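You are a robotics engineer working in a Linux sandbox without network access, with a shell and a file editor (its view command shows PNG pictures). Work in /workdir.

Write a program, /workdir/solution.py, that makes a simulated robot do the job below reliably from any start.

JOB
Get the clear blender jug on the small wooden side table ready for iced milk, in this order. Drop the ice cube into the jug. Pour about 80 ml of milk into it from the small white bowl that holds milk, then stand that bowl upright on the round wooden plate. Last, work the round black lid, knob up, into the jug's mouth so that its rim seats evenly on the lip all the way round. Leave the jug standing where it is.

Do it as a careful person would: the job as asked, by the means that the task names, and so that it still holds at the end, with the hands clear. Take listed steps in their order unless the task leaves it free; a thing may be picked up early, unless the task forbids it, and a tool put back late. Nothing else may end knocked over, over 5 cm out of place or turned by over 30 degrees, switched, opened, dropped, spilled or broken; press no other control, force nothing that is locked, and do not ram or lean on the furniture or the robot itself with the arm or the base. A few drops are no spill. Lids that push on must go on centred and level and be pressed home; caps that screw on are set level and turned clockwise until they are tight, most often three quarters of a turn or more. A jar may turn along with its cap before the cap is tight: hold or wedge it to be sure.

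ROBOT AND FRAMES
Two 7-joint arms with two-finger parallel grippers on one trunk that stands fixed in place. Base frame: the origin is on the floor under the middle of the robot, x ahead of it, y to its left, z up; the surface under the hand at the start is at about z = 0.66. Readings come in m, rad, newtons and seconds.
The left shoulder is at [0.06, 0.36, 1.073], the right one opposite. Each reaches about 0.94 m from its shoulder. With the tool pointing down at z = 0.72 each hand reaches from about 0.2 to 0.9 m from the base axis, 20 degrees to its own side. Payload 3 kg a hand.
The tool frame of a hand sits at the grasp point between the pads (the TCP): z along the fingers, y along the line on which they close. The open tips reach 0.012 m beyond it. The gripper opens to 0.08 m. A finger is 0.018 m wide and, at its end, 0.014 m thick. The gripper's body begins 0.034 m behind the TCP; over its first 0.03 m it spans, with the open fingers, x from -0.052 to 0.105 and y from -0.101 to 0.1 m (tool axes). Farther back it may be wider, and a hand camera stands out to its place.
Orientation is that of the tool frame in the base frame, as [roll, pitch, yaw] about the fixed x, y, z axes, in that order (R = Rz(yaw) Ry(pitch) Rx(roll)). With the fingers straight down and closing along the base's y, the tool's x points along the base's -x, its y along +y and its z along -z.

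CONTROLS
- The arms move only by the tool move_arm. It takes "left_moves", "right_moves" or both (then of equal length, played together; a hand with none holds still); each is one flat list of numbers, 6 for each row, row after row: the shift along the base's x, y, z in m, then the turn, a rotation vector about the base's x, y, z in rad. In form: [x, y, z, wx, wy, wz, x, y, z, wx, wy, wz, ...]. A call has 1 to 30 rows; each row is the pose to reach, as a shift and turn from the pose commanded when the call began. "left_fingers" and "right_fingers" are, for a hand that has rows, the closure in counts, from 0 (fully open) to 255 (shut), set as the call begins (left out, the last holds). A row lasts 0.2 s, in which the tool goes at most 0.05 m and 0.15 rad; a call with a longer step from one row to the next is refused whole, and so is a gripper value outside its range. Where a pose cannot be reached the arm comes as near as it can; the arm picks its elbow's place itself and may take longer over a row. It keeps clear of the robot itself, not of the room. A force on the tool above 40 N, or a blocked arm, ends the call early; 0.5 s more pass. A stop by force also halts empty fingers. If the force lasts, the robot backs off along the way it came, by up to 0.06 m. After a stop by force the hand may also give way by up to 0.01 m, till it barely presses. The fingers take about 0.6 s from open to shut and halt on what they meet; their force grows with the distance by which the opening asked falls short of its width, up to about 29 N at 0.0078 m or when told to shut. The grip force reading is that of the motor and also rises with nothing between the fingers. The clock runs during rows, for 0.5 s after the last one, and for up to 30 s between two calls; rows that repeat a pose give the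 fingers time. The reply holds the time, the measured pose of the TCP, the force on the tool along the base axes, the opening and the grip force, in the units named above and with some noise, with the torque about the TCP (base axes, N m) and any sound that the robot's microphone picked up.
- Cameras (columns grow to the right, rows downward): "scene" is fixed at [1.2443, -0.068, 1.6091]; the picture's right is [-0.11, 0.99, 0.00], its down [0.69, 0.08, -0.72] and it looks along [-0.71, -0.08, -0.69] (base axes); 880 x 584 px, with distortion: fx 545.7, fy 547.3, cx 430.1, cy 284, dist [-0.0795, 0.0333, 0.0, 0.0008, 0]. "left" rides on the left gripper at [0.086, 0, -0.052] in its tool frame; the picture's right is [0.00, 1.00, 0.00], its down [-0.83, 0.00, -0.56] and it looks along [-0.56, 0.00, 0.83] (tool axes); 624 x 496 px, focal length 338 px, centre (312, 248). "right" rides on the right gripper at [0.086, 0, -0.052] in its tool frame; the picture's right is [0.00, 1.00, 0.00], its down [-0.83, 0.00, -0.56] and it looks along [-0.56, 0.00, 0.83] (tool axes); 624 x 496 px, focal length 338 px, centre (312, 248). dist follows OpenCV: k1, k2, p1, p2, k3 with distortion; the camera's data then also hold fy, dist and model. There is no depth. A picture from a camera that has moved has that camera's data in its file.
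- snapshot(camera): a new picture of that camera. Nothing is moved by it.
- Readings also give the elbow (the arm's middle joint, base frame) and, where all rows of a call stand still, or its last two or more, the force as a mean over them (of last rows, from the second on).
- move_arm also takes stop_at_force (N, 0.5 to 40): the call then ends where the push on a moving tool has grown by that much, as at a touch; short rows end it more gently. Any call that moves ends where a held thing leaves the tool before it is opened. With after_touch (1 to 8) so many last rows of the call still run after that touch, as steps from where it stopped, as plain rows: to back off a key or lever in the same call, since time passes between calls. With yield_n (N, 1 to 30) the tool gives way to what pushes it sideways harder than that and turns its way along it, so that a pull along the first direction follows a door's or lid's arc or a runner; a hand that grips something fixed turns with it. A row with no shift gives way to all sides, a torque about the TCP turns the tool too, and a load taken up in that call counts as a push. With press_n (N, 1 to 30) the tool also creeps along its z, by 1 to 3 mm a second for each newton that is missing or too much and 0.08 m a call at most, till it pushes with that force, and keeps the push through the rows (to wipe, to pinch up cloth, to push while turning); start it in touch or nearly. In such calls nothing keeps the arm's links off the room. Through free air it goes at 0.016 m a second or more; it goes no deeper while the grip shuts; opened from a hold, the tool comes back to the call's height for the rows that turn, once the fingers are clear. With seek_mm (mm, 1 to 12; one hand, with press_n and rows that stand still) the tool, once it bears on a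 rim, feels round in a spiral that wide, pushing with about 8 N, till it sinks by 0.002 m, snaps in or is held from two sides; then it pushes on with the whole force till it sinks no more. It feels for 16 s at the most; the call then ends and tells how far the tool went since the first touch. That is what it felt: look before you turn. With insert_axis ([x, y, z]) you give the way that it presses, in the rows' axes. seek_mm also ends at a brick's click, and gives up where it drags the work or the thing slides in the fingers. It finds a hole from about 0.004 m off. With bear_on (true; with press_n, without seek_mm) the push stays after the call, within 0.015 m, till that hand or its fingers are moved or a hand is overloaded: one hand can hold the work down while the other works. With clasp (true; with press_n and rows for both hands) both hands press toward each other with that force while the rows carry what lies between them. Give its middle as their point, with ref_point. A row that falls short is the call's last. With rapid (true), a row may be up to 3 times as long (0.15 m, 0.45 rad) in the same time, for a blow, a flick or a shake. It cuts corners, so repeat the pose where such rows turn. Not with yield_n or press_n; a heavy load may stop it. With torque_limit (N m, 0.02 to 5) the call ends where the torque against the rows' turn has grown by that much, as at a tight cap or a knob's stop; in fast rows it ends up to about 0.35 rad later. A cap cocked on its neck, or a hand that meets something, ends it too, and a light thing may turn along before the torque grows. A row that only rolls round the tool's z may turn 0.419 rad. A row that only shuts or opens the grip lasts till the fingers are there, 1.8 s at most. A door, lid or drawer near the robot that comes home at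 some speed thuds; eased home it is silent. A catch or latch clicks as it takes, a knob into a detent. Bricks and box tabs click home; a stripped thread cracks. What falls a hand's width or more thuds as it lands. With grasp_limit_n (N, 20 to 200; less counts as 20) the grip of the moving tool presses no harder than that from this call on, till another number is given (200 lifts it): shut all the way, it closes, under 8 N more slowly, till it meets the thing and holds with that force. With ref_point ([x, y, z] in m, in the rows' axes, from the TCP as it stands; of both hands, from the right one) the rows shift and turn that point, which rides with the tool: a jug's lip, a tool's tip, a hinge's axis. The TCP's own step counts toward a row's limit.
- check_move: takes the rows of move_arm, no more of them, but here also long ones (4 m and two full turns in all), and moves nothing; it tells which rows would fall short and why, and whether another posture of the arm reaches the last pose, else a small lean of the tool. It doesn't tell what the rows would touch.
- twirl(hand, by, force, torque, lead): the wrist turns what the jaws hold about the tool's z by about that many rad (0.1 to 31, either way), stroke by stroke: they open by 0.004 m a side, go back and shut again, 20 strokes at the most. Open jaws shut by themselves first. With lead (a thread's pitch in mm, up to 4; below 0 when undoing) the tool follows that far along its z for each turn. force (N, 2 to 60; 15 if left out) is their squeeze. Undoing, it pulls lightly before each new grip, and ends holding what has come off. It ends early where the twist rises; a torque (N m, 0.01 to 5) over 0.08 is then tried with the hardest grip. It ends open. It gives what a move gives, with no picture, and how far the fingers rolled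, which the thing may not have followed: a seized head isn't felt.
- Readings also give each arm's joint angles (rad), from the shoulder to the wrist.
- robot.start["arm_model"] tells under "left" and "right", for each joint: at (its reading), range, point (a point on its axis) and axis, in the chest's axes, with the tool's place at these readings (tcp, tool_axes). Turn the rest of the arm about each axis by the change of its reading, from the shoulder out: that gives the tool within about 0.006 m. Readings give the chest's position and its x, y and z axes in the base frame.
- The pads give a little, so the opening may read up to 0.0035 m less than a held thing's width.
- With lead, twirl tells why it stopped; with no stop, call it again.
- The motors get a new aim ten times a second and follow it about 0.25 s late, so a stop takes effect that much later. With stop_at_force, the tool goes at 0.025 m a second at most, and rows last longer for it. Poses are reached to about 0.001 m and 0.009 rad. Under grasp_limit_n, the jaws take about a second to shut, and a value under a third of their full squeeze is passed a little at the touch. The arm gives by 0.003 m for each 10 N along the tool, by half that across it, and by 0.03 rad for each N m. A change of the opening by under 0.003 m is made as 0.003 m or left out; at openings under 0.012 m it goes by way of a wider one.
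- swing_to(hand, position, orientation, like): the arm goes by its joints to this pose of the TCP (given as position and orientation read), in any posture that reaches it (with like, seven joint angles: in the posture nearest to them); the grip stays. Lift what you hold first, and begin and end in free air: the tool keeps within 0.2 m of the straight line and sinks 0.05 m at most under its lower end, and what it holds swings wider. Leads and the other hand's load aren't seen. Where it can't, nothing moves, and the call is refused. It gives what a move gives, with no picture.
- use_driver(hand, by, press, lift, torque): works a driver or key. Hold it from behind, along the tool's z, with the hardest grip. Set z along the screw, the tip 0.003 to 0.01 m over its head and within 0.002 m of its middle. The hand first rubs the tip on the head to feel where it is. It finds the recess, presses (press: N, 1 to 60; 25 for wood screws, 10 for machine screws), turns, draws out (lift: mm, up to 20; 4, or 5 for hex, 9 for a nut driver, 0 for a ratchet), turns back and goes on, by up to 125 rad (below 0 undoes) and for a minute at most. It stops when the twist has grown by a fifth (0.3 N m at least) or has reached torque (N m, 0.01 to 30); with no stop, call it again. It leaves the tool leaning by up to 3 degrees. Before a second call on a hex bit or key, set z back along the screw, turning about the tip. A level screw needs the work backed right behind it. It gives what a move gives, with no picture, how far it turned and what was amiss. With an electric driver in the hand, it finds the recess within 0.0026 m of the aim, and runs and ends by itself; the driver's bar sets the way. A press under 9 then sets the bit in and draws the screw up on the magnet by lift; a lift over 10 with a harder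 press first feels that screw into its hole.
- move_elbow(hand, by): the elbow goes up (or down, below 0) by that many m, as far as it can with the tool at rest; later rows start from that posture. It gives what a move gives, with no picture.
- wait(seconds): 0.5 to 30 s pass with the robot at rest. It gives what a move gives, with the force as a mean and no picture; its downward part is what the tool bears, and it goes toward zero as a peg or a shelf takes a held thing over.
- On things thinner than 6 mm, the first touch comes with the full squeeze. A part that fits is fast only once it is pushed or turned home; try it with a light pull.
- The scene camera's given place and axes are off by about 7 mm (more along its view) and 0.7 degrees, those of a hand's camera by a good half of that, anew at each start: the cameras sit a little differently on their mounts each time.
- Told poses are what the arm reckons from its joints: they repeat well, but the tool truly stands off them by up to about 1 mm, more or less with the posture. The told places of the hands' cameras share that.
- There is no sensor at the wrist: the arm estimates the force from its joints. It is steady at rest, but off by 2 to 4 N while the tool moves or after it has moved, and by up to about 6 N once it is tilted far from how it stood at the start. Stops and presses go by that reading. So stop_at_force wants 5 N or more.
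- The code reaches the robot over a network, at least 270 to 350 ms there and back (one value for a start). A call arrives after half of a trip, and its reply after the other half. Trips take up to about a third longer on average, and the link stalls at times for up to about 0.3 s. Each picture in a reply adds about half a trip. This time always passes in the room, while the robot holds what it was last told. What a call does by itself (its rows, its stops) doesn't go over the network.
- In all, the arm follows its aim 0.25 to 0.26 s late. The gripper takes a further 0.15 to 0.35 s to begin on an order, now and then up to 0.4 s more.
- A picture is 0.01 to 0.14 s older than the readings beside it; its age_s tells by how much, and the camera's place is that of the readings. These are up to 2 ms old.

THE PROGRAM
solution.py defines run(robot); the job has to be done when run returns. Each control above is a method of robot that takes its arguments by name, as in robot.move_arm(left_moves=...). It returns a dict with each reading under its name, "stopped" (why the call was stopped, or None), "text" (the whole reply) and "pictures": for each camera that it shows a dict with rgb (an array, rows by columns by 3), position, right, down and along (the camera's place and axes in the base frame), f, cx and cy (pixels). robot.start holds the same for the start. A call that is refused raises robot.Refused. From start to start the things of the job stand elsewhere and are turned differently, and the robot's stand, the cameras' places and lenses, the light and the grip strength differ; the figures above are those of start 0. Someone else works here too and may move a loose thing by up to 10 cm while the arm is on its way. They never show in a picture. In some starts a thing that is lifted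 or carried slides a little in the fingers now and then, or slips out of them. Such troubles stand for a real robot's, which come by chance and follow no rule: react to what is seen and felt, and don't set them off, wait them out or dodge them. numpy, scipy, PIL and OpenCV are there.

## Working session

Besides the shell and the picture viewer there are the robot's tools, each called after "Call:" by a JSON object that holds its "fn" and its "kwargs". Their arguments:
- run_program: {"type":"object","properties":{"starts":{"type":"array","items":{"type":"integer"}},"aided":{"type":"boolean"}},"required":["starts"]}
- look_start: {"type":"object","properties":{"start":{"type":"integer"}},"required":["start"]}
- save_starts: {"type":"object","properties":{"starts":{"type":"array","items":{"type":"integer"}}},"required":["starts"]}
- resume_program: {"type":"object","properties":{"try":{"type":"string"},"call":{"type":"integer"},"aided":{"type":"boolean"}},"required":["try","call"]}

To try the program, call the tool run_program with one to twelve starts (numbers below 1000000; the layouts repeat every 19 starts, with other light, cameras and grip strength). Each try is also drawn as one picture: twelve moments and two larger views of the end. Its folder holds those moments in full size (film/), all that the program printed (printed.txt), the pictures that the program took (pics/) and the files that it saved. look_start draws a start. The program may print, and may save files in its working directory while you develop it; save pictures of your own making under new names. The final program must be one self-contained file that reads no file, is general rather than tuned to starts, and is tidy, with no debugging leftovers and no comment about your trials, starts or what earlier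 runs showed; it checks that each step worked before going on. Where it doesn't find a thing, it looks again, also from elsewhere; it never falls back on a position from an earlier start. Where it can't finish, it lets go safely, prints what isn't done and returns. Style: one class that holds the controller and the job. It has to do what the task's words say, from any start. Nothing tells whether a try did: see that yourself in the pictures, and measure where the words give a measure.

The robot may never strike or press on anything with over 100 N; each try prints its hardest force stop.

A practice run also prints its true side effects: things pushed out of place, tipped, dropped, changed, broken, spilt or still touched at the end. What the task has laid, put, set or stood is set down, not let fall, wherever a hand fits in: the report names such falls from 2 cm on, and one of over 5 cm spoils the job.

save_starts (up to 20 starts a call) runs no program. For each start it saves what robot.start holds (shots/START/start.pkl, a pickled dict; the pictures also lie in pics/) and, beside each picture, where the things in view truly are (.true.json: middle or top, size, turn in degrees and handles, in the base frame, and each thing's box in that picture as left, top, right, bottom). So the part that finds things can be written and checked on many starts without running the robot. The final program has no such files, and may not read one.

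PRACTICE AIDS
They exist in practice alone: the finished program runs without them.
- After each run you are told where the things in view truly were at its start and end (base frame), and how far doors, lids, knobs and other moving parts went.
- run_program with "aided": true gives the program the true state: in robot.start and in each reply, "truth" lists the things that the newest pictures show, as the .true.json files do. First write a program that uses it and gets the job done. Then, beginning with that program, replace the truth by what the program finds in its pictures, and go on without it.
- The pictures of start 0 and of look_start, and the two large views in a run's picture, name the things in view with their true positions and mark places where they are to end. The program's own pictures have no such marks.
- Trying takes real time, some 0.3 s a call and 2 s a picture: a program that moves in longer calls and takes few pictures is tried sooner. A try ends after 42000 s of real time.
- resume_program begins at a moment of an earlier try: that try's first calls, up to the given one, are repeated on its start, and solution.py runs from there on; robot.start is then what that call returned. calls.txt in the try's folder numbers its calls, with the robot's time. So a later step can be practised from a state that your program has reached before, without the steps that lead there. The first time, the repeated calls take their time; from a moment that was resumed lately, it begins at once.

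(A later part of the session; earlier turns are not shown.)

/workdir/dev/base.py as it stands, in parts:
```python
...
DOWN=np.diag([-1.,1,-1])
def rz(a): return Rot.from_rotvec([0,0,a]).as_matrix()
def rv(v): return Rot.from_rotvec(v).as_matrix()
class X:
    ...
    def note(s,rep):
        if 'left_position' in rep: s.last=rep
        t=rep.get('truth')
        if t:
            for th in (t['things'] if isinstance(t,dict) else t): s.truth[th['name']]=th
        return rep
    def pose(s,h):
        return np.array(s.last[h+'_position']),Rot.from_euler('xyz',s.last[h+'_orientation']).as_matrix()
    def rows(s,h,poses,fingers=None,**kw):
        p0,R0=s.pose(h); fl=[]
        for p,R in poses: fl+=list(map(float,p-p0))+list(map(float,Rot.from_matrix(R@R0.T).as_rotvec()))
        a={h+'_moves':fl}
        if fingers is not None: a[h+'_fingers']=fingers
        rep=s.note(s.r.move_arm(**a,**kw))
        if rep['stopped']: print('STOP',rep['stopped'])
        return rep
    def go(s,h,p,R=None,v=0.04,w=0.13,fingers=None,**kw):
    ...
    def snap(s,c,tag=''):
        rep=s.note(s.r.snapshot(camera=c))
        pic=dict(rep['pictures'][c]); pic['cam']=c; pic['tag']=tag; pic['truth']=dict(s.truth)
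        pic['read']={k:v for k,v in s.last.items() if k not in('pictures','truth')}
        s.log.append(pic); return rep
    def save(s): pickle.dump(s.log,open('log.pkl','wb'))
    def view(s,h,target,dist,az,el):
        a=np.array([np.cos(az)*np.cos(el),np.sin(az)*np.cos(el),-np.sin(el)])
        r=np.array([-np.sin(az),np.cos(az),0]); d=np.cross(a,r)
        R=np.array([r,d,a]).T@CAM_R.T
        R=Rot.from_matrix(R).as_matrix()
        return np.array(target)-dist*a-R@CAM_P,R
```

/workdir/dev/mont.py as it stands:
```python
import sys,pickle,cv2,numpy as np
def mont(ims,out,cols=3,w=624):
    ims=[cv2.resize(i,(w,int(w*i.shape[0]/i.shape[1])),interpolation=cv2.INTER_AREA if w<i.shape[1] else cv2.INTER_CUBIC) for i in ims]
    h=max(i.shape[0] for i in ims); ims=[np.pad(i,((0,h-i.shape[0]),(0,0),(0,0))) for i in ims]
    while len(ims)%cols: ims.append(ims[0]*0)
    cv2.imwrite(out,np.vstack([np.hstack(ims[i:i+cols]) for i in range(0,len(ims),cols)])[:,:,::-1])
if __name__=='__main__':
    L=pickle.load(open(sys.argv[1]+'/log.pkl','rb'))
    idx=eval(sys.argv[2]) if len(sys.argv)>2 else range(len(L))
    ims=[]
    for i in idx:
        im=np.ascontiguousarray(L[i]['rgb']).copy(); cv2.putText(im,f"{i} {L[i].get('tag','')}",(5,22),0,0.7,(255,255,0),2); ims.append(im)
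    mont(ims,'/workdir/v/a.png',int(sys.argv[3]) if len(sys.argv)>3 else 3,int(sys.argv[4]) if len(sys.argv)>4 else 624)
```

View /workdir/v/a.png

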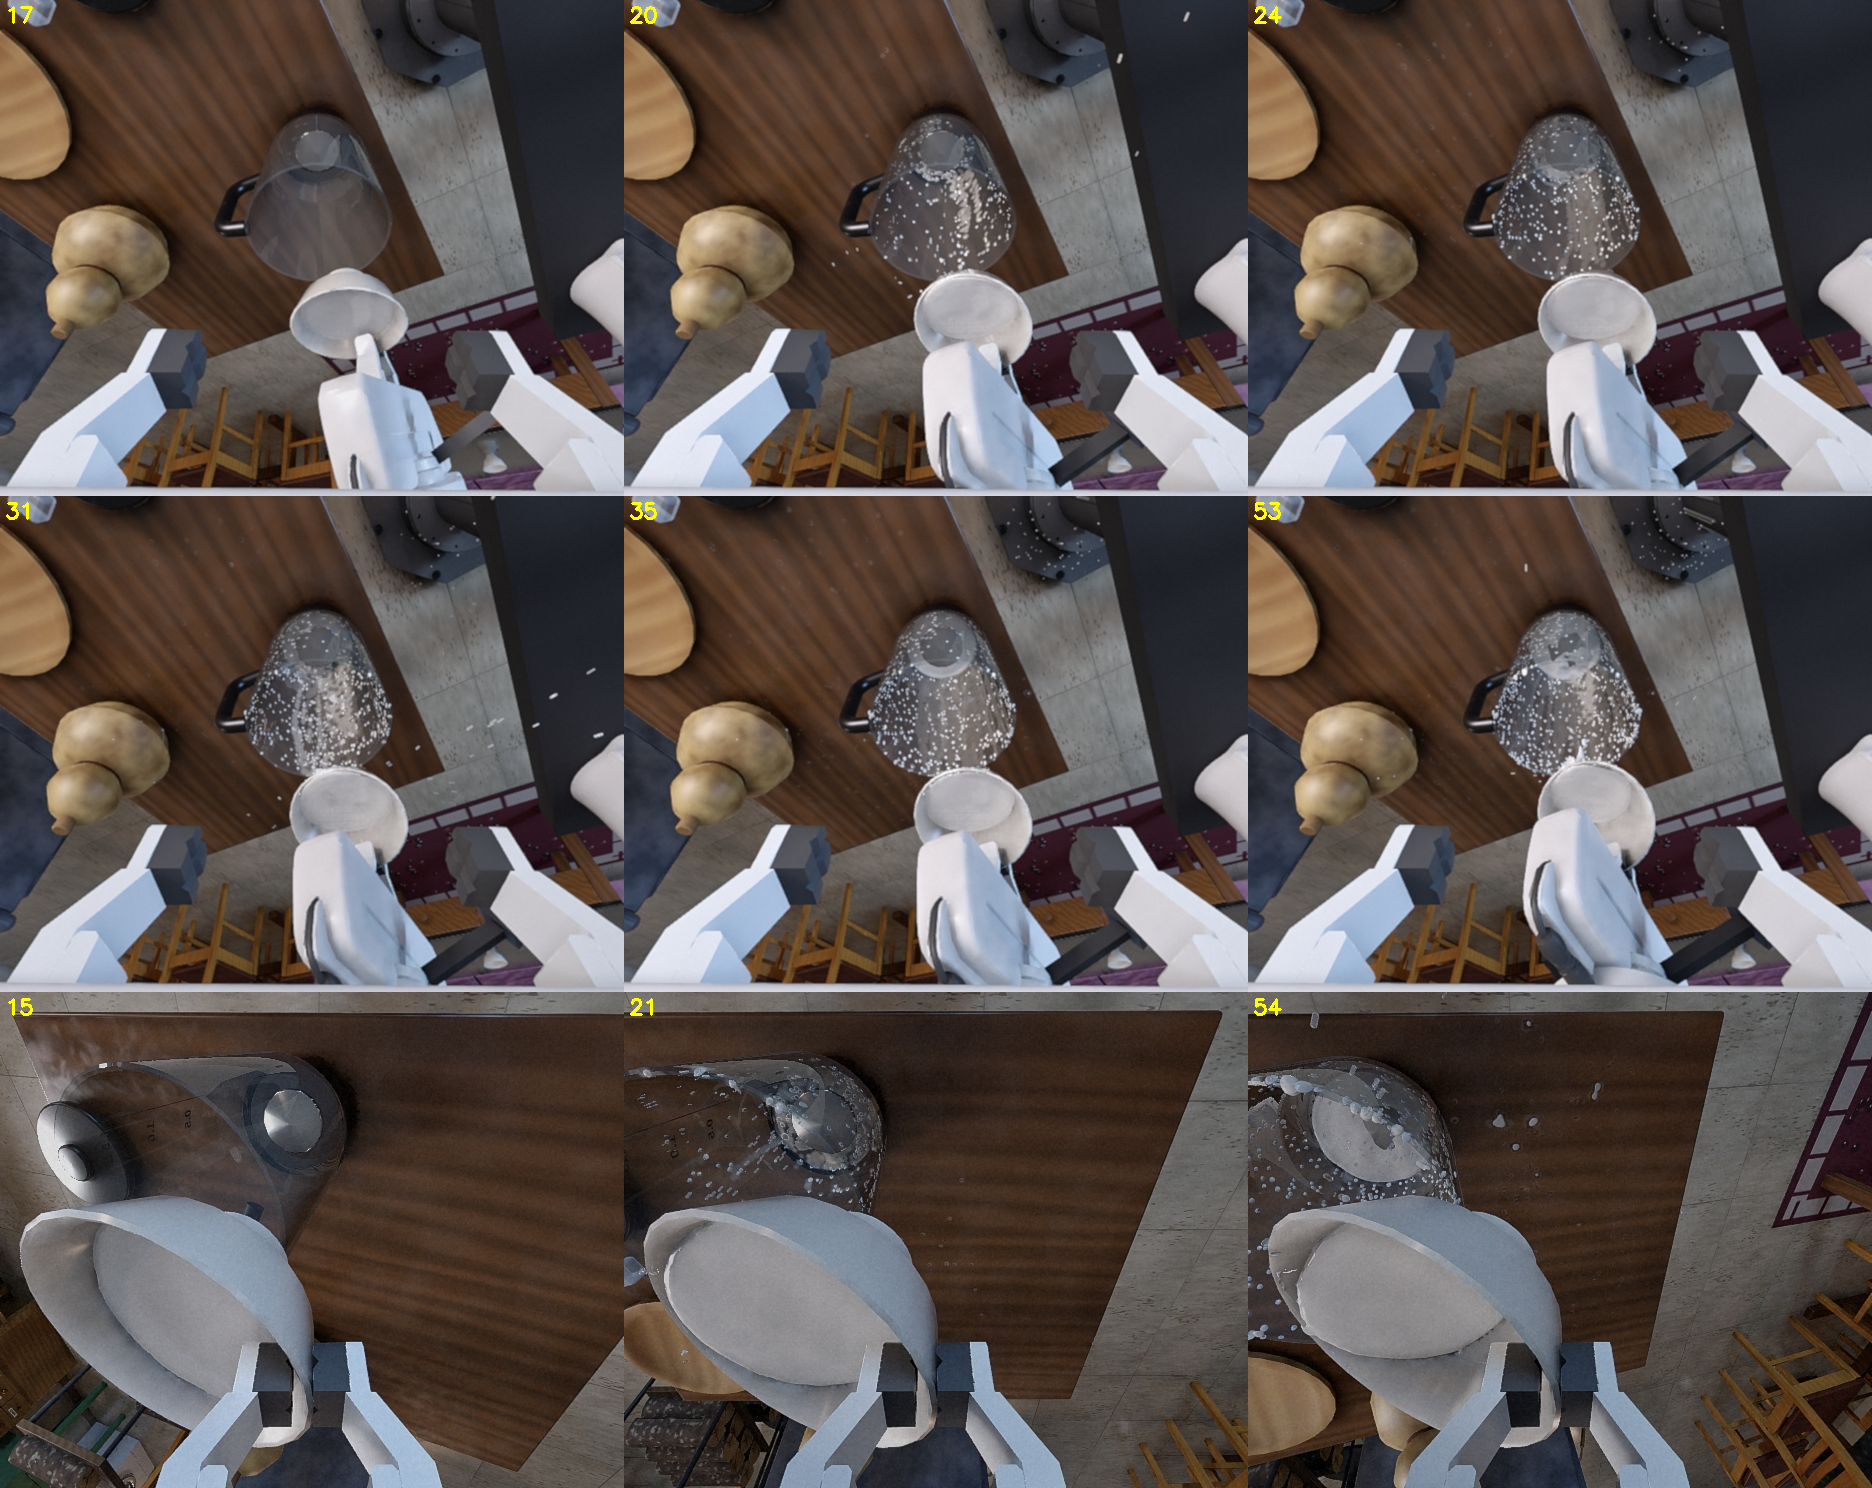

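```bash
cd /workdir/dev; cat > e4.py <<'EOF'
def run(robot):
    x=X(robot)
    try: body(x,robot)
    finally: x.save()
def body(x,robot):
    d=np.radians
    b=np.array(x.truth['wine bowl']['centre']); b[2]=0.713
    Z=np.array([0,0,1.]); Y=np.array([0,1.,0])
    R=rv([d(-20),0,0])@DOWN
    p=b+0.0495*Y+R[:,2]*0.004
    def st(tag):
        l=x.last; t=x.truth['wine bowl']; print(tag,'w',l['left_width'],l['left_grasp_force'],'F',l['left_contact_force'],l['left_ft_torque'],t['centre'],t['yaw'],t['tilt'],l['clock'])
    x.go('left',*x.view('left',b,0.16,0,d(75))); x.snap('left','top')
    x.go('left',p-R[:,2]*0.05,R,fingers=175); x.snap('left','pre')
    x.go('left',p,R,v=0.01); st('at')
    x.go('left',p,R,fingers=255); x.snap('left','shut'); st('shut')
    x.go('left',p+Z*0.03,R,v=0.006); x.snap('left','lift'); st('lift')
    lip=b-0.052*Y
    off=p-lip
    L=np.array([0.6,0.36,0.8])
    x.go('left',L+off,R,v=0.015); x.snap('left','over'); st('over')
    def at(a):
        T=rv([d(a),0,0]); return L+T@off,T@R
    for a in (15,20,25,30,35,40,45,50,55,60,70,100):
        x.rows('left',[at(k) for k in np.linspace(0,a,int(a/3.5)+2)[1:]]); st('reach %d'%a)
        rep=x.note(robot.wait(seconds=5)); st('tilt %d'%a)
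        x.snap('left','w%d'%a)
        x.rows('left',[at(k) for k in np.linspace(a,0,int(a/3.5)+2)[1:]])
        x.note(robot.wait(seconds=1.5))
        x.snap('left','u%d'%a); st('back')
EOF
cat base.py e4.py > ../solution.py
```

```text
(no output)
```

Call:
{"fn": "run_program", "kwargs": {"starts": [0], "aided": true}}

```text
start 0: the program ran to its end; ended at 217 s after 83 calls; force stops 0; side effects: spilled 118 ml or g; cunca is still touched; something was spilt; picture: runs/005_start0/film.png
truly, at the start (base frame, m): ice cube middle [0.576, -0.34, 0.674], turned 16.0 degrees; blender jug middle [0.41, -0.051, 0.763], turned -17.0 degrees; wine bowl middle [0.709, 0.147, 0.687], turned -43.0 degrees; wooden plate middle [0.735, -0.315, 0.669], turned -10.0 degrees; blender lid middle [0.465, -0.352, 0.679], turned 86.0 degrees
truly, at the end (base frame, m): ice cube middle [0.576, -0.34, 0.674], turned 16.0 degrees; blender jug middle [0.41, -0.051, 0.763], turned -17.0 degrees; wine bowl middle [0.602, 0.412, 0.754], turned -26.0 degrees; wooden plate middle [0.735, -0.315, 0.669], turned -10.0 degrees; blender lid middle [0.465, -0.352, 0.679], turned 86.0 degrees
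 w 0.0058 29.3 F [0.3, -0.6, -1.5] [0.03, 0.0, 0.05] [0.602, 0.42, 0.802] -33.0 30 68.6
back w 0.0058 29.5 F [0.5, 0.5, -0.9] [-0.15, 0.16, 0.25] [0.601, 0.413, 0.771] -38.0 2 74.2
reach 35 w 0.0058 29.6 F [-0.1, 0.1, -2.1] [0.07, -0.03, -0.08] [0.602, 0.42, 0.806] -32.0 35 77.9
tilt 35 w 0.0058 29.2 F [0.5, -0.1, -2.0] [0.04, 0.03, -0.09] [0.602, 0.42, 0.807] -32.0 35 83.7
back w 0.0058 28.8 F [0.6, 0.5, 0.4] [-0.15, 0.03, 0.23] [0.601, 0.412, 0.77] -38.0 3 89.7
reach 40 w 0.0058 28.8 F [2.6, 0.4, -1.3] [-0.03, 0.17, 0.06] [0.603, 0.419, 0.813] -30.0 40 93.5
tilt 40 w 0.0058 29.3 F [2.3, 0.5, -0.9] [-0.04, 0.12, 0.06] [0.603, 0.418, 0.812] -30.0 40 99.3
back w 0.0053 28.9 F [0.4, -0.8, -1.4] [0.03, 0.19, 0.29] [0.602, 0.413, 0.771] -35.0 3 105.5
reach 45 w 0.0045 29.1 F [1.8, -0.4, -0.6] [0.05, 0.31, 0.11] [0.603, 0.418, 0.816] -20.0 45 109.5
tilt 45 w 0.0043 28.8 F [2.0, -0.9, -0.2] [0.05, 0.33, 0.1] [0.603, 0.417, 0.816] -20.0 45 115.3
back w 0.0043 29.2 F [0.1, -0.7, 0.4] [0.11, 0.18, 0.31] [0.604, 0.413, 0.771] -31.0 5 121.8
reach 50 w 0.0043 28.8 F [1.7, -0.7, -1.5] [0.22, 0.06, 0.06] [0.603, 0.416, 0.822] -17.0 50 126.3
tilt 50 w 0.0043 29.5 F [1.8, -0.5, -1.8] [0.2, 0.04, 0.06] [0.603, 0.416, 0.822] -17.0 50 132.1
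back w 0.0029 29.0 F [-0.6, -1.4, -0.4] [0.09, -0.12, 0.19] [0.605, 0.414, 0.77] -26.0 7 138.9
reach 55 w 0.0029 29.2 F [2.5, 0.0, -0.6] [0.03, 0.14, -0.03] [0.605, 0.414, 0.826] -11.0 55 143.5
tilt 55 w 0.0029 29.3 F [2.5, 0.2, -0.4] [-0.01, 0.14, -0.04] [0.605, 0.414, 0.826] -11.0 54 149.4
back w 0.0024 28.6 F [0.7, -0.4, -0.9] [-0.01, 0.15, 0.17] [0.605, 0.412, 0.766] -25.0 8 156.4
reach 60 w 0.0024 29.1 F [2.3, 0.0, -1.3] [0.14, 0.14, -0.01] [0.605, 0.415, 0.828] -7.0 60 161.4
tilt 60 w 0.0024 29.3 F [2.3, -0.3, -1.5] [0.17, 0.14, 0.0] [0.604, 0.415, 0.828] -7.0 60 167.2
back w 0.0024 28.8 F [-0.3, 1.0, 0.5] [-0.15, 0.06, 0.25] [0.604, 0.412, 0.767] -25.0 8 174.6
reach 70 w 0.0024 28.9 F [3.2, -0.6, -0.6] [0.04, 0.17, 0.16] [0.604, 0.409, 0.837] -2.0 70 180.2
tilt 70 w 0.0024 28.6 F [3.4, -0.6, -0.6] [0.04, 0.18, 0.19] [0.604, 0.409, 0.837] -2.0 69 186.1
back w 0.0019 29.1 F [-0.7, -1.7, -0.3] [0.17, 0.02, 0.24] [0.603, 0.412, 0.755] -26.0 10 194.0
reach 100 w 0.0019 28.2 F [4.2, -1.3, -0.4] [0.17, 0.02, 0.09] [0.602, 0.388, 0.853] 12.0 95 201.2
tilt 100 w 0.0019 29.4 F [4.0, -1.0, -0.3] [0.14, 0.07, 0.04] [0.602, 0.388, 0.853] 12.0 95 207.1
back w 0.0019 29.2 F [0.3, -0.2, 0.4] [0.02, 0.12, 0.12] [0.602, 0.412, 0.754] -26.0 11 216.7
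```

```bash
cd /workdir; head -22 runs/005_start0/printed.txt | grep -v ^go | cut -c1-120; grep wait runs/005_start0/calls.txt | tr '\n' ';'; python3 dev/mont.py runs/005_start0 "[4,9,10,13,14,17,18,21,22,25,26,28]" 4 468; cat > solution.py <<'EOF'
def run(robot):
    pass
EOF
```

```text
at w 0.0253 0.1 F [0.1, -0.5, 1.1] [0.06, 0.13, 0.18] [0.709, 0.147, 0.687] -43.0 0 9.1
shut w 0.0062 28.6 F [-1.5, -0.5, 2.8] [-0.13, 0.07, 0.12] [0.71, 0.148, 0.687] -42.0 0 10.6
lift w 0.0062 28.9 F [-0.3, -0.3, -1.7] [0.02, 0.04, 0.25] [0.71, 0.147, 0.715] -42.0 1 13.0
over w 0.0062 29.2 F [-0.4, -0.6, -1.5] [0.02, 0.05, 0.17] [0.602, 0.413, 0.772] -42.0 0 18.4
reach 15 w 0.0062 28.8 F [1.0, 0.1, -2.1] [-0.03, 0.12, 0.12] [0.602, 0.418, 0.787] -41.0 16 20.8
tilt 15 w 0.0062 28.8 F [0.7, 0.0, -2.1] [-0.02, 0.1, 0.13] [0.602, 0.418, 0.787] -41.0 16 26.7
back w 0.0062 28.9 F [-0.4, 0.5, -1.2] [0.01, 0.01, 0.33] [0.601, 0.413, 0.772] -42.0 1 31.4
reach 20 w 0.0062 29.3 F [1.3, -0.6, -2.5] [0.03, 0.15, 0.13] [0.601, 0.419, 0.792] -40.0 21 34.0
tilt 20 w 0.0062 28.8 F [1.5, -0.9, -2.2] [0.06, 0.15, 0.16] [0.601, 0.419, 0.792] -40.0 21 39.9
back w 0.0062 28.9 F [0.4, -1.1, -1.7] [0.03, 0.15, 0.27] [0.603, 0.413, 0.772] -41.0 1 44.9
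reach 25 w 0.0062 28.8 F [0.5, -0.5, -1.5] [0.14, 0.02, 0.07] [0.601, 0.419, 0.798] -39.0 25 48.1
tilt 25 w 0.0062 29.1 F [0.4, -0.2, -1.4] [0.09, 0.03, 0.03] [0.601, 0.419, 0.798] -39.0 25 54.0
back w 0.0058 29.3 F [0.5, -0.4, -0.9] [0.14, 0.09, 0.16] [0.602, 0.413, 0.77] -38.0 3 59.4
reach 30 w 0.0058 29.1 F [0.6, 0.0, -1.7] [-0.02, 0.06, 0.06] [0.602, 0.42, 0.802] -34.0 30 62.7
tilt 30 w 0.0058 29.3 F [0.3, -0.6, -1.5] [0.03, 0.0, 0.05] [0.602, 0.42, 0.802] -33.0 30 68.6
back w 0.0058 29.5 F [0.5, 0.5, -0.9] [-0.15, 0.16, 0.25] [0.601, 0.413, 0.771] -38.0 2 74.2
13 26.7 s wait;16 31.4 s wait;19 39.9 s wait;22 44.9 s wait;25 54.0 s wait;28 59.4 s wait;31 68.6 s wait;34 74.2 s wait;37 83.7 s wait;40 89.7 s wait;43 99.3 s wait;46 105.5 s wait;49 115.3 s wait;52 121.8 s wait;55 132.1 s wait;58 138.9 s wait;61 149.4 s wait;64 156.4 s wait;67 167.2 s wait;70 174.6 s wait;73 186.1 s wait;76 194.0 s wait;79 207.1 s wait;82 216.7 s wait;
```

View /workdir/v/a.png

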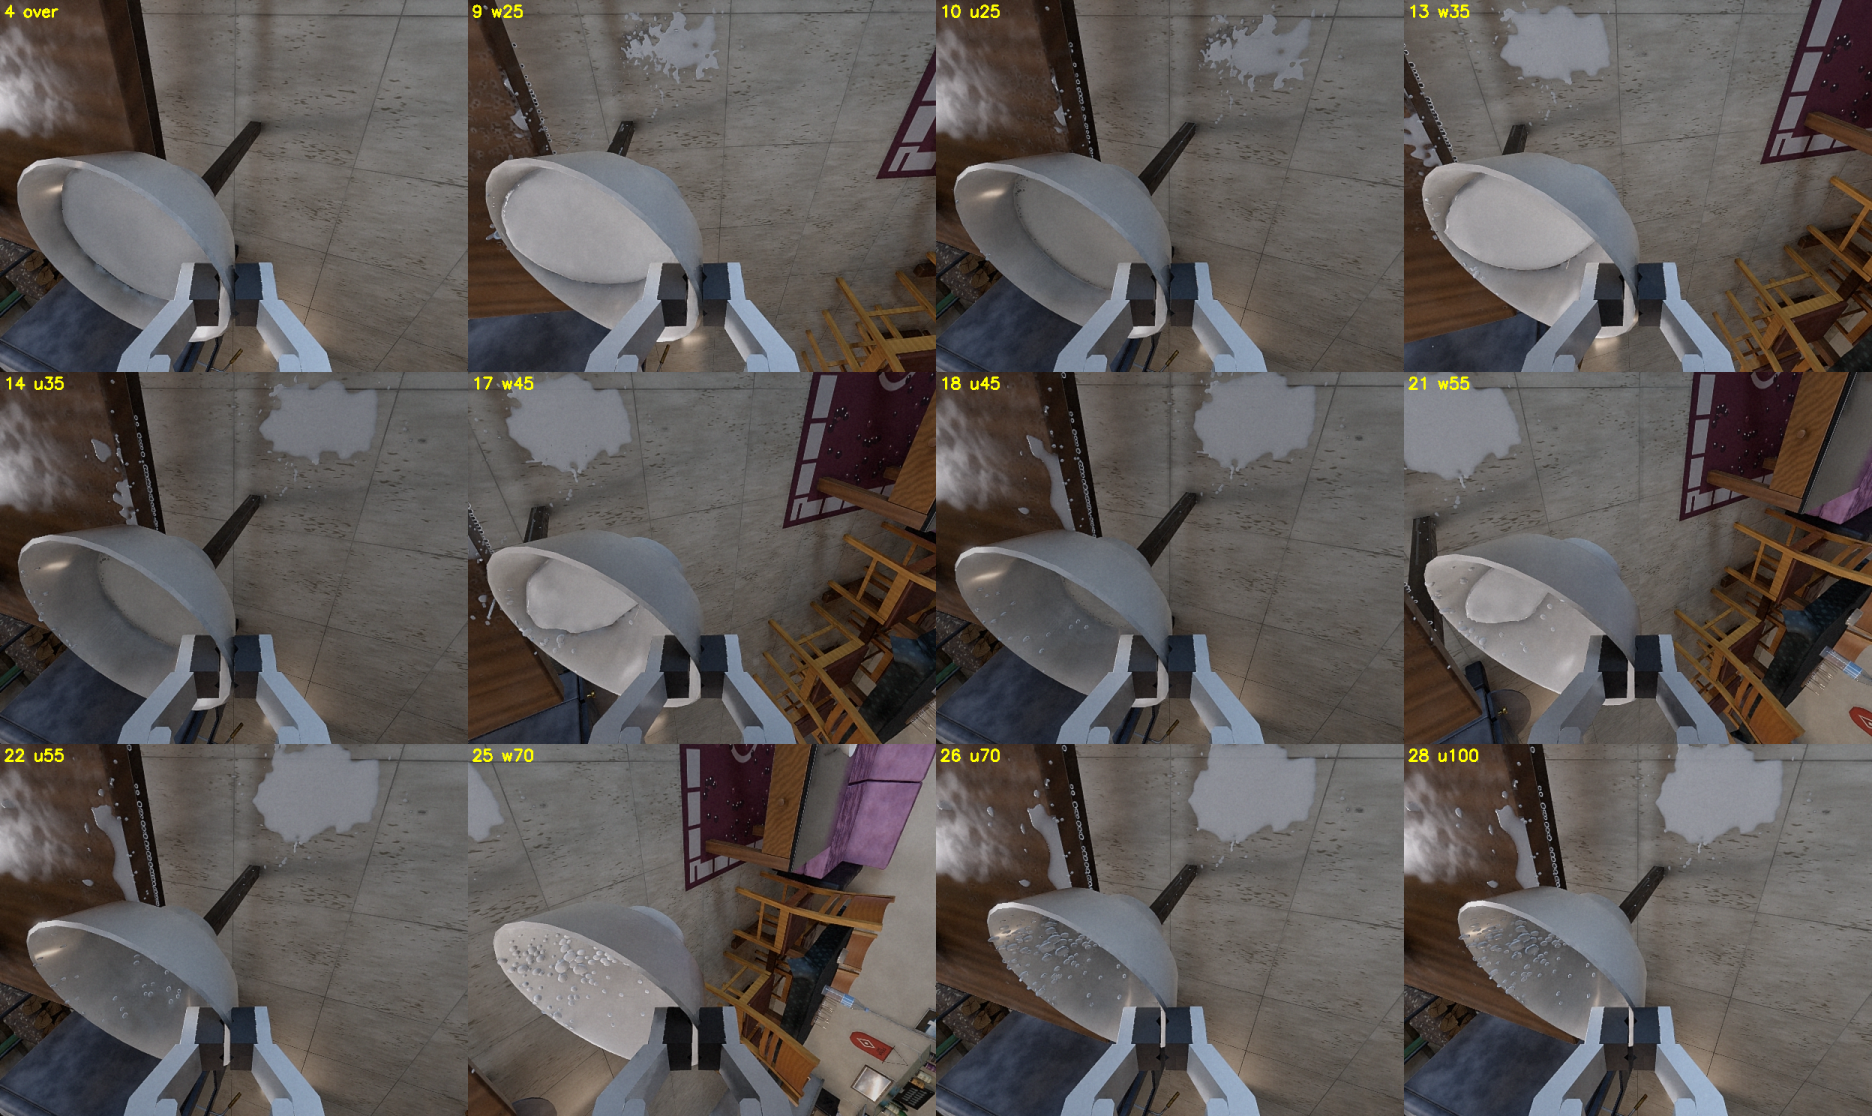

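Call:
{"fn": "resume_program", "kwargs": {"try": "005_start0", "call": 28}}

```text
start 0: the program ran to its end; ended at 60 s after 0 calls; force stops 0; side effects: spilled 31 ml or g; cunca is still touched; something was spilt; picture: runs/006_start0/film.png
truly, at the start (base frame, m): ice cube middle [0.576, -0.34, 0.674], turned 16.0 degrees; blender jug middle [0.41, -0.051, 0.763], turned -17.0 degrees; wine bowl middle [0.709, 0.147, 0.687], turned -43.0 degrees; wooden plate middle [0.735, -0.315, 0.669], turned -10.0 degrees; blender lid middle [0.465, -0.352, 0.679], turned 86.0 degrees
truly, at the end (base frame, m): ice cube middle [0.576, -0.34, 0.674], turned 16.0 degrees; blender jug middle [0.41, -0.051, 0.763], turned -17.0 degrees; wine bowl middle [0.602, 0.413, 0.77], turned -38.0 degrees; wooden plate middle [0.735, -0.315, 0.669], turned -10.0 degrees; blender lid middle [0.465, -0.352, 0.679], turned 86.0 degrees
```

Call:
{"fn": "resume_program", "kwargs": {"try": "005_start0", "call": 40}}

```text
start 0: the program ran to its end; ended at 90 s after 0 calls; force stops 0; side effects: spilled 70 ml or g; cunca is still touched; something was spilt; picture: runs/007_start0/film.png
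truly, at the start (base frame, m): ice cube middle [0.576, -0.34, 0.674], turned 16.0 degrees; blender jug middle [0.41, -0.051, 0.763], turned -17.0 degrees; wine bowl middle [0.709, 0.147, 0.687], turned -43.0 degrees; wooden plate middle [0.735, -0.315, 0.669], turned -10.0 degrees; blender lid middle [0.465, -0.352, 0.679], turned 86.0 degrees
truly, at the end (base frame, m): ice cube middle [0.576, -0.34, 0.674], turned 16.0 degrees; blender jug middle [0.41, -0.051, 0.763], turned -17.0 degrees; wine bowl middle [0.602, 0.412, 0.77], turned -35.0 degrees; wooden plate middle [0.735, -0.315, 0.669], turned -10.0 degrees; blender lid middle [0.465, -0.352, 0.679], turned 86.0 degrees
```

```bash
cd /workdir/dev; cat > e5.py <<'EOF'
def run(robot):
    x=X(robot)
    try: body(x,robot)
    finally: x.save()
def body(x,robot):
    d=np.radians
    Z=np.array([0,0,1.]); Y=np.array([0,1.,0])
    def st(tag):
        l=x.last; t=x.truth['wine bowl']; print('#',tag,'w',l['left_width'],'F',l['left_contact_force'],t['centre'],t['yaw'],t['tilt'],l['clock'])
    def grip(az,lean,depth):
        b=np.array(x.truth['wine bowl']['centre']); b[2]=0.713
        R=rz(d(az-90))@rv([d(-lean),0,0])@DOWN
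        u=rz(d(az-90))@Y
        tip=b+(0.0495-depth*np.sin(d(22)))*u-Z*depth*np.cos(d(22))
        return tip-R[:,2]*0.012,R
    p,R=grip(60,20,0.016)
    x.go('left',p-R[:,2]*0.05,R,fingers=175)
    for az,lean,depth in [(a,20,0.016) for a in range(60,125,6)]+[(90,20,0.012),(90,20,0.008),(90,20,0.004),(90,14,0.016),(90,26,0.016),(90,32,0.016),(90,38,0.016)]:
        p,R=grip(az,lean,depth)
        x.go('left',p,R,v=0.01)
        x.go('left',p,R,fingers=255); st((az,lean,depth))
        if lean!=20:
            x.go('left',p+Z*0.01,R,v=0.004); st('up'); x.snap('left',str(lean)); x.go('left',p,R,v=0.004)
        x.go('left',p,R,fingers=175)
EOF
cat base.py e5.py > ../solution.py
```

```text
(no output)
```

Call:
{"fn": "run_program", "kwargs": {"starts": [0], "aided": true}}

```text
start 0: the program ran to its end; ended at 95 s after 67 calls; force stops 0; side effects: spilled 12 ml or g; cunca is still touched; something was spilt; picture: runs/008_start0/film.png
truly, at the start (base frame, m): ice cube middle [0.576, -0.34, 0.674], turned 16.0 degrees; blender jug middle [0.41, -0.051, 0.763], turned -17.0 degrees; wine bowl middle [0.709, 0.147, 0.687], turned -43.0 degrees; wooden plate middle [0.735, -0.315, 0.669], turned -10.0 degrees; blender lid middle [0.465, -0.352, 0.679], turned 86.0 degrees
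truly, at the end (base frame, m): ice cube middle [0.576, -0.34, 0.674], turned 16.0 degrees; blender jug middle [0.41, -0.051, 0.763], turned -17.0 degrees; wine bowl middle [0.743, 0.143, 0.687], turned 22.0 degrees; wooden plate middle [0.735, -0.315, 0.669], turned -10.0 degrees; blender lid middle [0.465, -0.352, 0.679], turned 86.0 degrees; bottle gourd middle [0.75, -0.064, 0.765], turned 90.0 degrees
[-1.0, -0.4, -0.2] [0.743, 0.161, 0.689] 22.0 6 74.0
go left [0.743 0.21  0.719] err [-0.0004 -0.0001  0.0005] [-0.002 -0.002  0.004] F [-0.9, 0.6, -1.8] q [-0.017, 1.004, 0.202, 1.515, 0.485, 0.642, -0.302] t 75.5
# up w 0.0026 F [-0.9, 0.6, -1.8] [0.743, 0.161, 0.701] 22.0 7 75.5
go left [0.743 0.21  0.709] err [ 0.0004 -0.0001  0.0003] [ 0.     0.007 -0.008] F [-2.0, 0.5, -1.0] q [-0.014, 1.035, 0.199, 1.484, 0.475, 0.656, -0.302] t 77.4
go left [0.743 0.21  0.709] err [0.0001 0.0003 0.0005] [ 0.    -0.002  0.004] F [-1.1, -0.5, 0.2] q [-0.016, 1.03, 0.201, 1.497, 0.482, 0.635, -0.304] t 79.0
go left [0.743 0.208 0.708] err [ 0.0001 -0.0005 -0.0004] [-0.005  0.    -0.001] F [-1.2, 0.6, 1.7] q [-0.093, 1.061, 0.279, 1.48, 0.538, 0.663, -0.393] t 80.1
go left [0.743 0.208 0.708] err [-0.0002  0.0002 -0.0012] [0.007 0.002 0.   ] F [-2.2, 0.2, 1.9] q [-0.084, 1.058, 0.271, 1.482, 0.531, 0.66, -0.382] t 81.6
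# (90, 32, 0.016) w 0.0026 F [-2.2, 0.2, 1.9] [0.742, 0.158, 0.694] 22.0 12 81.6
go left [0.743 0.208 0.718] err [0.0002 0.0004 0.0008] [-0.003  0.    -0.001] F [-0.5, 0.0, -1.4] q [-0.096, 1.031, 0.278, 1.499, 0.538, 0.67, -0.384] t 83.1
# up w 0.0026 F [-0.5, 0.0, -1.4] [0.743, 0.158, 0.707] 22.0 13 83.1
go left [0.743 0.208 0.708] err [-0.0006  0.      0.0001] [-0.003 -0.002 -0.001] F [-0.6, -0.1, -1.9] q [-0.094, 1.056, 0.279, 1.487, 0.538, 0.66, -0.391] t 85.1
go left [0.743 0.208 0.708] err [ 0.0007 -0.0007 -0.    ] [-0.002 -0.002 -0.   ] F [-0.5, -0.3, 0.5] q [-0.091, 1.059, 0.278, 1.48, 0.534, 0.661, -0.387] t 86.6
go left [0.743 0.201 0.708] err [-0.0003  0.0012  0.0004] [0.004 0.004 0.002] F [-0.3, 0.2, 1.9] q [-0.152, 1.089, 0.34, 1.466, 0.581, 0.691, -0.454] t 87.8
go left [0.743 0.201 0.708] err [-0.0003 -0.0011 -0.0009] [ 0.004 -0.003 -0.001] F [-1.2, -0.6, 1.7] q [-0.15, 1.093, 0.346, 1.466, 0.585, 0.682, -0.461] t 89.5
# (90, 38, 0.016) w 0.0026 F [-1.2, -0.6, 1.7] [0.743, 0.149, 0.699] 21.0 19 89.5
go left [0.743 0.201 0.718] err [-0.0003 -0.0001  0.0003] [-0.003  0.005  0.001] F [-0.6, -0.3, -1.3] q [-0.157, 1.068, 0.346, 1.478, 0.585, 0.703, -0.45] t 90.9
# up w 0.0026 F [-0.6, -0.3, -1.3] [0.743, 0.15, 0.711] 21.0 19 90.9
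go left [0.743 0.201 0.708] err [0.0003 0.0002 0.0004] [-0.    -0.004  0.   ] F [0.7, 0.0, -0.2] q [-0.154, 1.091, 0.346, 1.464, 0.583, 0.686, -0.461] t 93.0
go left [0.743 0.201 0.708] err [ 0.0003 -0.0001  0.0002] [-0.    -0.004  0.   ] F [0.6, 0.1, 1.9] q [-0.154, 1.093, 0.346, 1.464, 0.583, 0.686, -0.461] t 94.6
```

```bash
cd /workdir; grep '^#' runs/008_start0/printed.txt
```

```text
# (60, 20, 0.016) w 0.0026 F [-0.7, -1.7, 3.6] [0.705, 0.15, 0.688] -51.0 3 6.7
# (66, 20, 0.016) w 0.0026 F [0.2, -2.2, 1.2] [0.709, 0.15, 0.687] -48.0 2 10.9
# (72, 20, 0.016) w 0.0026 F [0.4, -2.1, 1.1] [0.712, 0.149, 0.688] -42.0 3 15.2
# (78, 20, 0.016) w 0.0026 F [-0.7, 0.0, 2.1] [0.715, 0.15, 0.688] -36.0 3 19.3
# (84, 20, 0.016) w 0.0026 F [-0.7, -1.8, 1.9] [0.717, 0.149, 0.688] -30.0 3 23.5
# (90, 20, 0.016) w 0.0026 F [1.2, -1.4, 1.5] [0.721, 0.15, 0.688] -24.0 3 27.7
# (96, 20, 0.016) w 0.0026 F [0.0, -1.5, 2.3] [0.724, 0.15, 0.688] -18.0 3 31.9
# (102, 20, 0.016) w 0.0026 F [0.2, -0.6, 2.9] [0.727, 0.151, 0.688] -11.0 3 36.0
# (108, 20, 0.016) w 0.0026 F [1.5, -0.1, 2.9] [0.729, 0.152, 0.687] -6.0 2 40.2
# (114, 20, 0.016) w 0.0026 F [0.3, -2.4, 3.2] [0.731, 0.153, 0.688] 0.0 3 44.4
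# (120, 20, 0.016) w 0.0026 F [-1.8, -1.2, 4.1] [0.733, 0.154, 0.688] 7.0 3 48.6
# (90, 20, 0.012) w 0.0037 F [-0.7, 0.2, 2.8] [0.74, 0.154, 0.687] 18.0 2 53.5
# (90, 20, 0.008) w 0.0026 F [0.2, -1.3, 2.0] [0.741, 0.155, 0.687] 22.0 2 57.7
# (90, 20, 0.004) w 0.0024 F [-0.1, -1.6, 0.8] [0.742, 0.157, 0.687] 22.0 2 61.9
# (90, 14, 0.016) w 0.0029 F [0.2, -1.9, 4.3] [0.742, 0.157, 0.687] 23.0 1 66.3
# up w 0.0027 F [-0.1, -0.2, -1.4] [0.742, 0.161, 0.689] 22.0 6 67.5
# (90, 26, 0.016) w 0.0026 F [-1.0, -0.4, -0.2] [0.743, 0.161, 0.689] 22.0 6 74.0
# up w 0.0026 F [-0.9, 0.6, -1.8] [0.743, 0.161, 0.701] 22.0 7 75.5
# (90, 32, 0.016) w 0.0026 F [-2.2, 0.2, 1.9] [0.742, 0.158, 0.694] 22.0 12 81.6
# up w 0.0026 F [-0.5, 0.0, -1.4] [0.743, 0.158, 0.707] 22.0 13 83.1
# (90, 38, 0.016) w 0.0026 F [-1.2, -0.6, 1.7] [0.743, 0.149, 0.699] 21.0 19 89.5
# up w 0.0026 F [-0.6, -0.3, -1.3] [0.743, 0.15, 0.711] 21.0 19 90.9
```

```bash
cd /workdir/dev; cat > iktest.py <<'EOF'
import pickle,numpy as np,re,cv2
from scipy.spatial.transform import Rotation as Rot
S=pickle.load(open('../shots/0/start.pkl','rb'))
def fk(h,q):
    m=S['arm_model'][h]; R=np.eye(3); t=np.array(S['chest position']); P=[];A=[]
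    for a,p,dq in zip(np.array(m['axis']),np.array(m['point']),q-np.array(m['at'])):
        a=a/np.linalg.norm(a); P.append(R@p+t); A.append(R@a)
        Q=cv2.Rodrigues(a*dq)[0]; t=t+R@(p-Q@p); R=R@Q
    return R@m['tcp']+t,R@np.array(m['tool_axes']).T,np.array(P),np.array(A)
for run in ('002','003','004'):
  q={h:np.array(S[h+'_joint angles']) for h in('left','right')}
  for l in open(f'../runs/{run}_start0/printed.txt'):
    if not l.startswith('go'): continue
    h=l.split()[1]; q1=np.array(eval(re.search(r'q (\[.*?\])',l).group(1)))
    p0,R0,_,_=fk(h,q[h]); p1,R1,_,_=fk(h,q1); d=Rot.from_matrix(R1@R0.T).as_rotvec(); c=q[h].copy()
    for k in np.linspace(0,1,21)[1:]:
        pt=p0+(p1-p0)*k; Rt=Rot.from_rotvec(d*k).as_matrix()@R0
        for _ in range(3):
            p,R,P,A=fk(h,c); e=np.r_[pt-p,Rot.from_matrix(Rt@R.T).as_rotvec()]; J=np.vstack([np.cross(A,p-P).T,A.T])
            c+=J.T@np.linalg.solve(J@J.T+1e-5*np.eye(6),e)
    print(h,'moved',np.abs(q1-q[h]).max().round(2),'miss',np.abs(c-q1).max().round(2),end='; '); q[h]=q1
EOF
python3 iktest.py; cat > e6.py <<'EOF'
def run(robot):
    x=X(robot)
    try: body(x,robot)
    finally: x.save()
def body(x,robot):
    d=np.radians
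    def both(L,Rr):
        a={}; n=1; D={}
        for h,(p,R) in (('left',L),('right',Rr)):
            p0,R0=x.pose(h); D[h]=np.r_[p-p0,Rot.from_matrix(R@R0.T).as_rotvec()]
            n=max(n,int(np.ceil(max(np.linalg.norm(D[h][:3])/0.045,np.linalg.norm(D[h][3:])/0.14))))
        rep=x.note(robot.move_arm(**{h+'_moves':[float(v) for k in range(1,n+1) for v in D[h]*k/n] for h in D}))
        e=[np.linalg.norm(x.pose(h)[0]-p) for h,(p,R) in (('left',L),('right',Rr))]
        if rep['stopped'] or max(e)>0.004: print(rep['stopped'],e)
    for k,(t,dist,az,el) in enumerate([((0.55,0.22),0.6,0,90),((0.6,0.05),0.5,-75,60),((0.5,0.2),0.42,50,100)]):
        both(x.view('left',[t[0],t[1],0.66],dist,d(az),d(el)),x.view('right',[t[0],-t[1],0.66],dist,d(-az),d(el)))
        x.snap('left','s%d'%k); x.snap('right','s%d'%k)
    b=np.array(x.truth['wine bowl']['centre']); b[2]=0.713
    h='left' if b[1]>-0.1 else 'right'; o='right' if h=='left' else 'left'; s=1 if o=='left' else -1
    P={o:x.view(o,[0.55,0,0.66],0.75,-s*d(70),d(48)),h:x.view(h,b,0.28,0,d(75))}
    both(P['left'],P['right']); x.snap(h,'bowl'); x.snap(o,'park'); x.snap('scene')
EOF
cat base.py e6.py > ../solution.py
```

```text
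left moved 0.92 miss 0.01; left moved 0.42 miss 0.0; left moved 0.63 miss 0.0; right moved 0.96 miss 0.0; right moved 1.31 miss 0.02; right moved 1.05 miss 0.01; right moved 0.7 miss 0.01; right moved 1.15 miss 0.0; left moved 2.73 miss 0.01; left moved 0.47 miss 0.01; left moved 0.47 miss 0.02; left moved 0.52 miss 0.0; left moved 0.55 miss 0.0; left moved 0.54 miss 0.0; right moved 2.19 miss 0.01; right moved 0.74 miss 0.01; right moved 0.75 miss 0.0; right moved 0.99 miss 0.0; right moved 0.38 miss 0.0; right moved 0.39 miss 0.0; left moved 2.93 miss 0.02; right moved 0.94 miss 0.01; left moved 1.56 miss 0.03; right moved 0.4 miss 0.01; left moved 0.69 miss 0.01; left moved 0.15 miss 0.0; left moved 0.07 miss 0.0; left moved 0.01 miss 0.0; left moved 0.07 miss 0.0; left moved 0.38 miss 0.01; left moved 0.91 miss 0.0; right moved 0.54 miss 0.0; 
```

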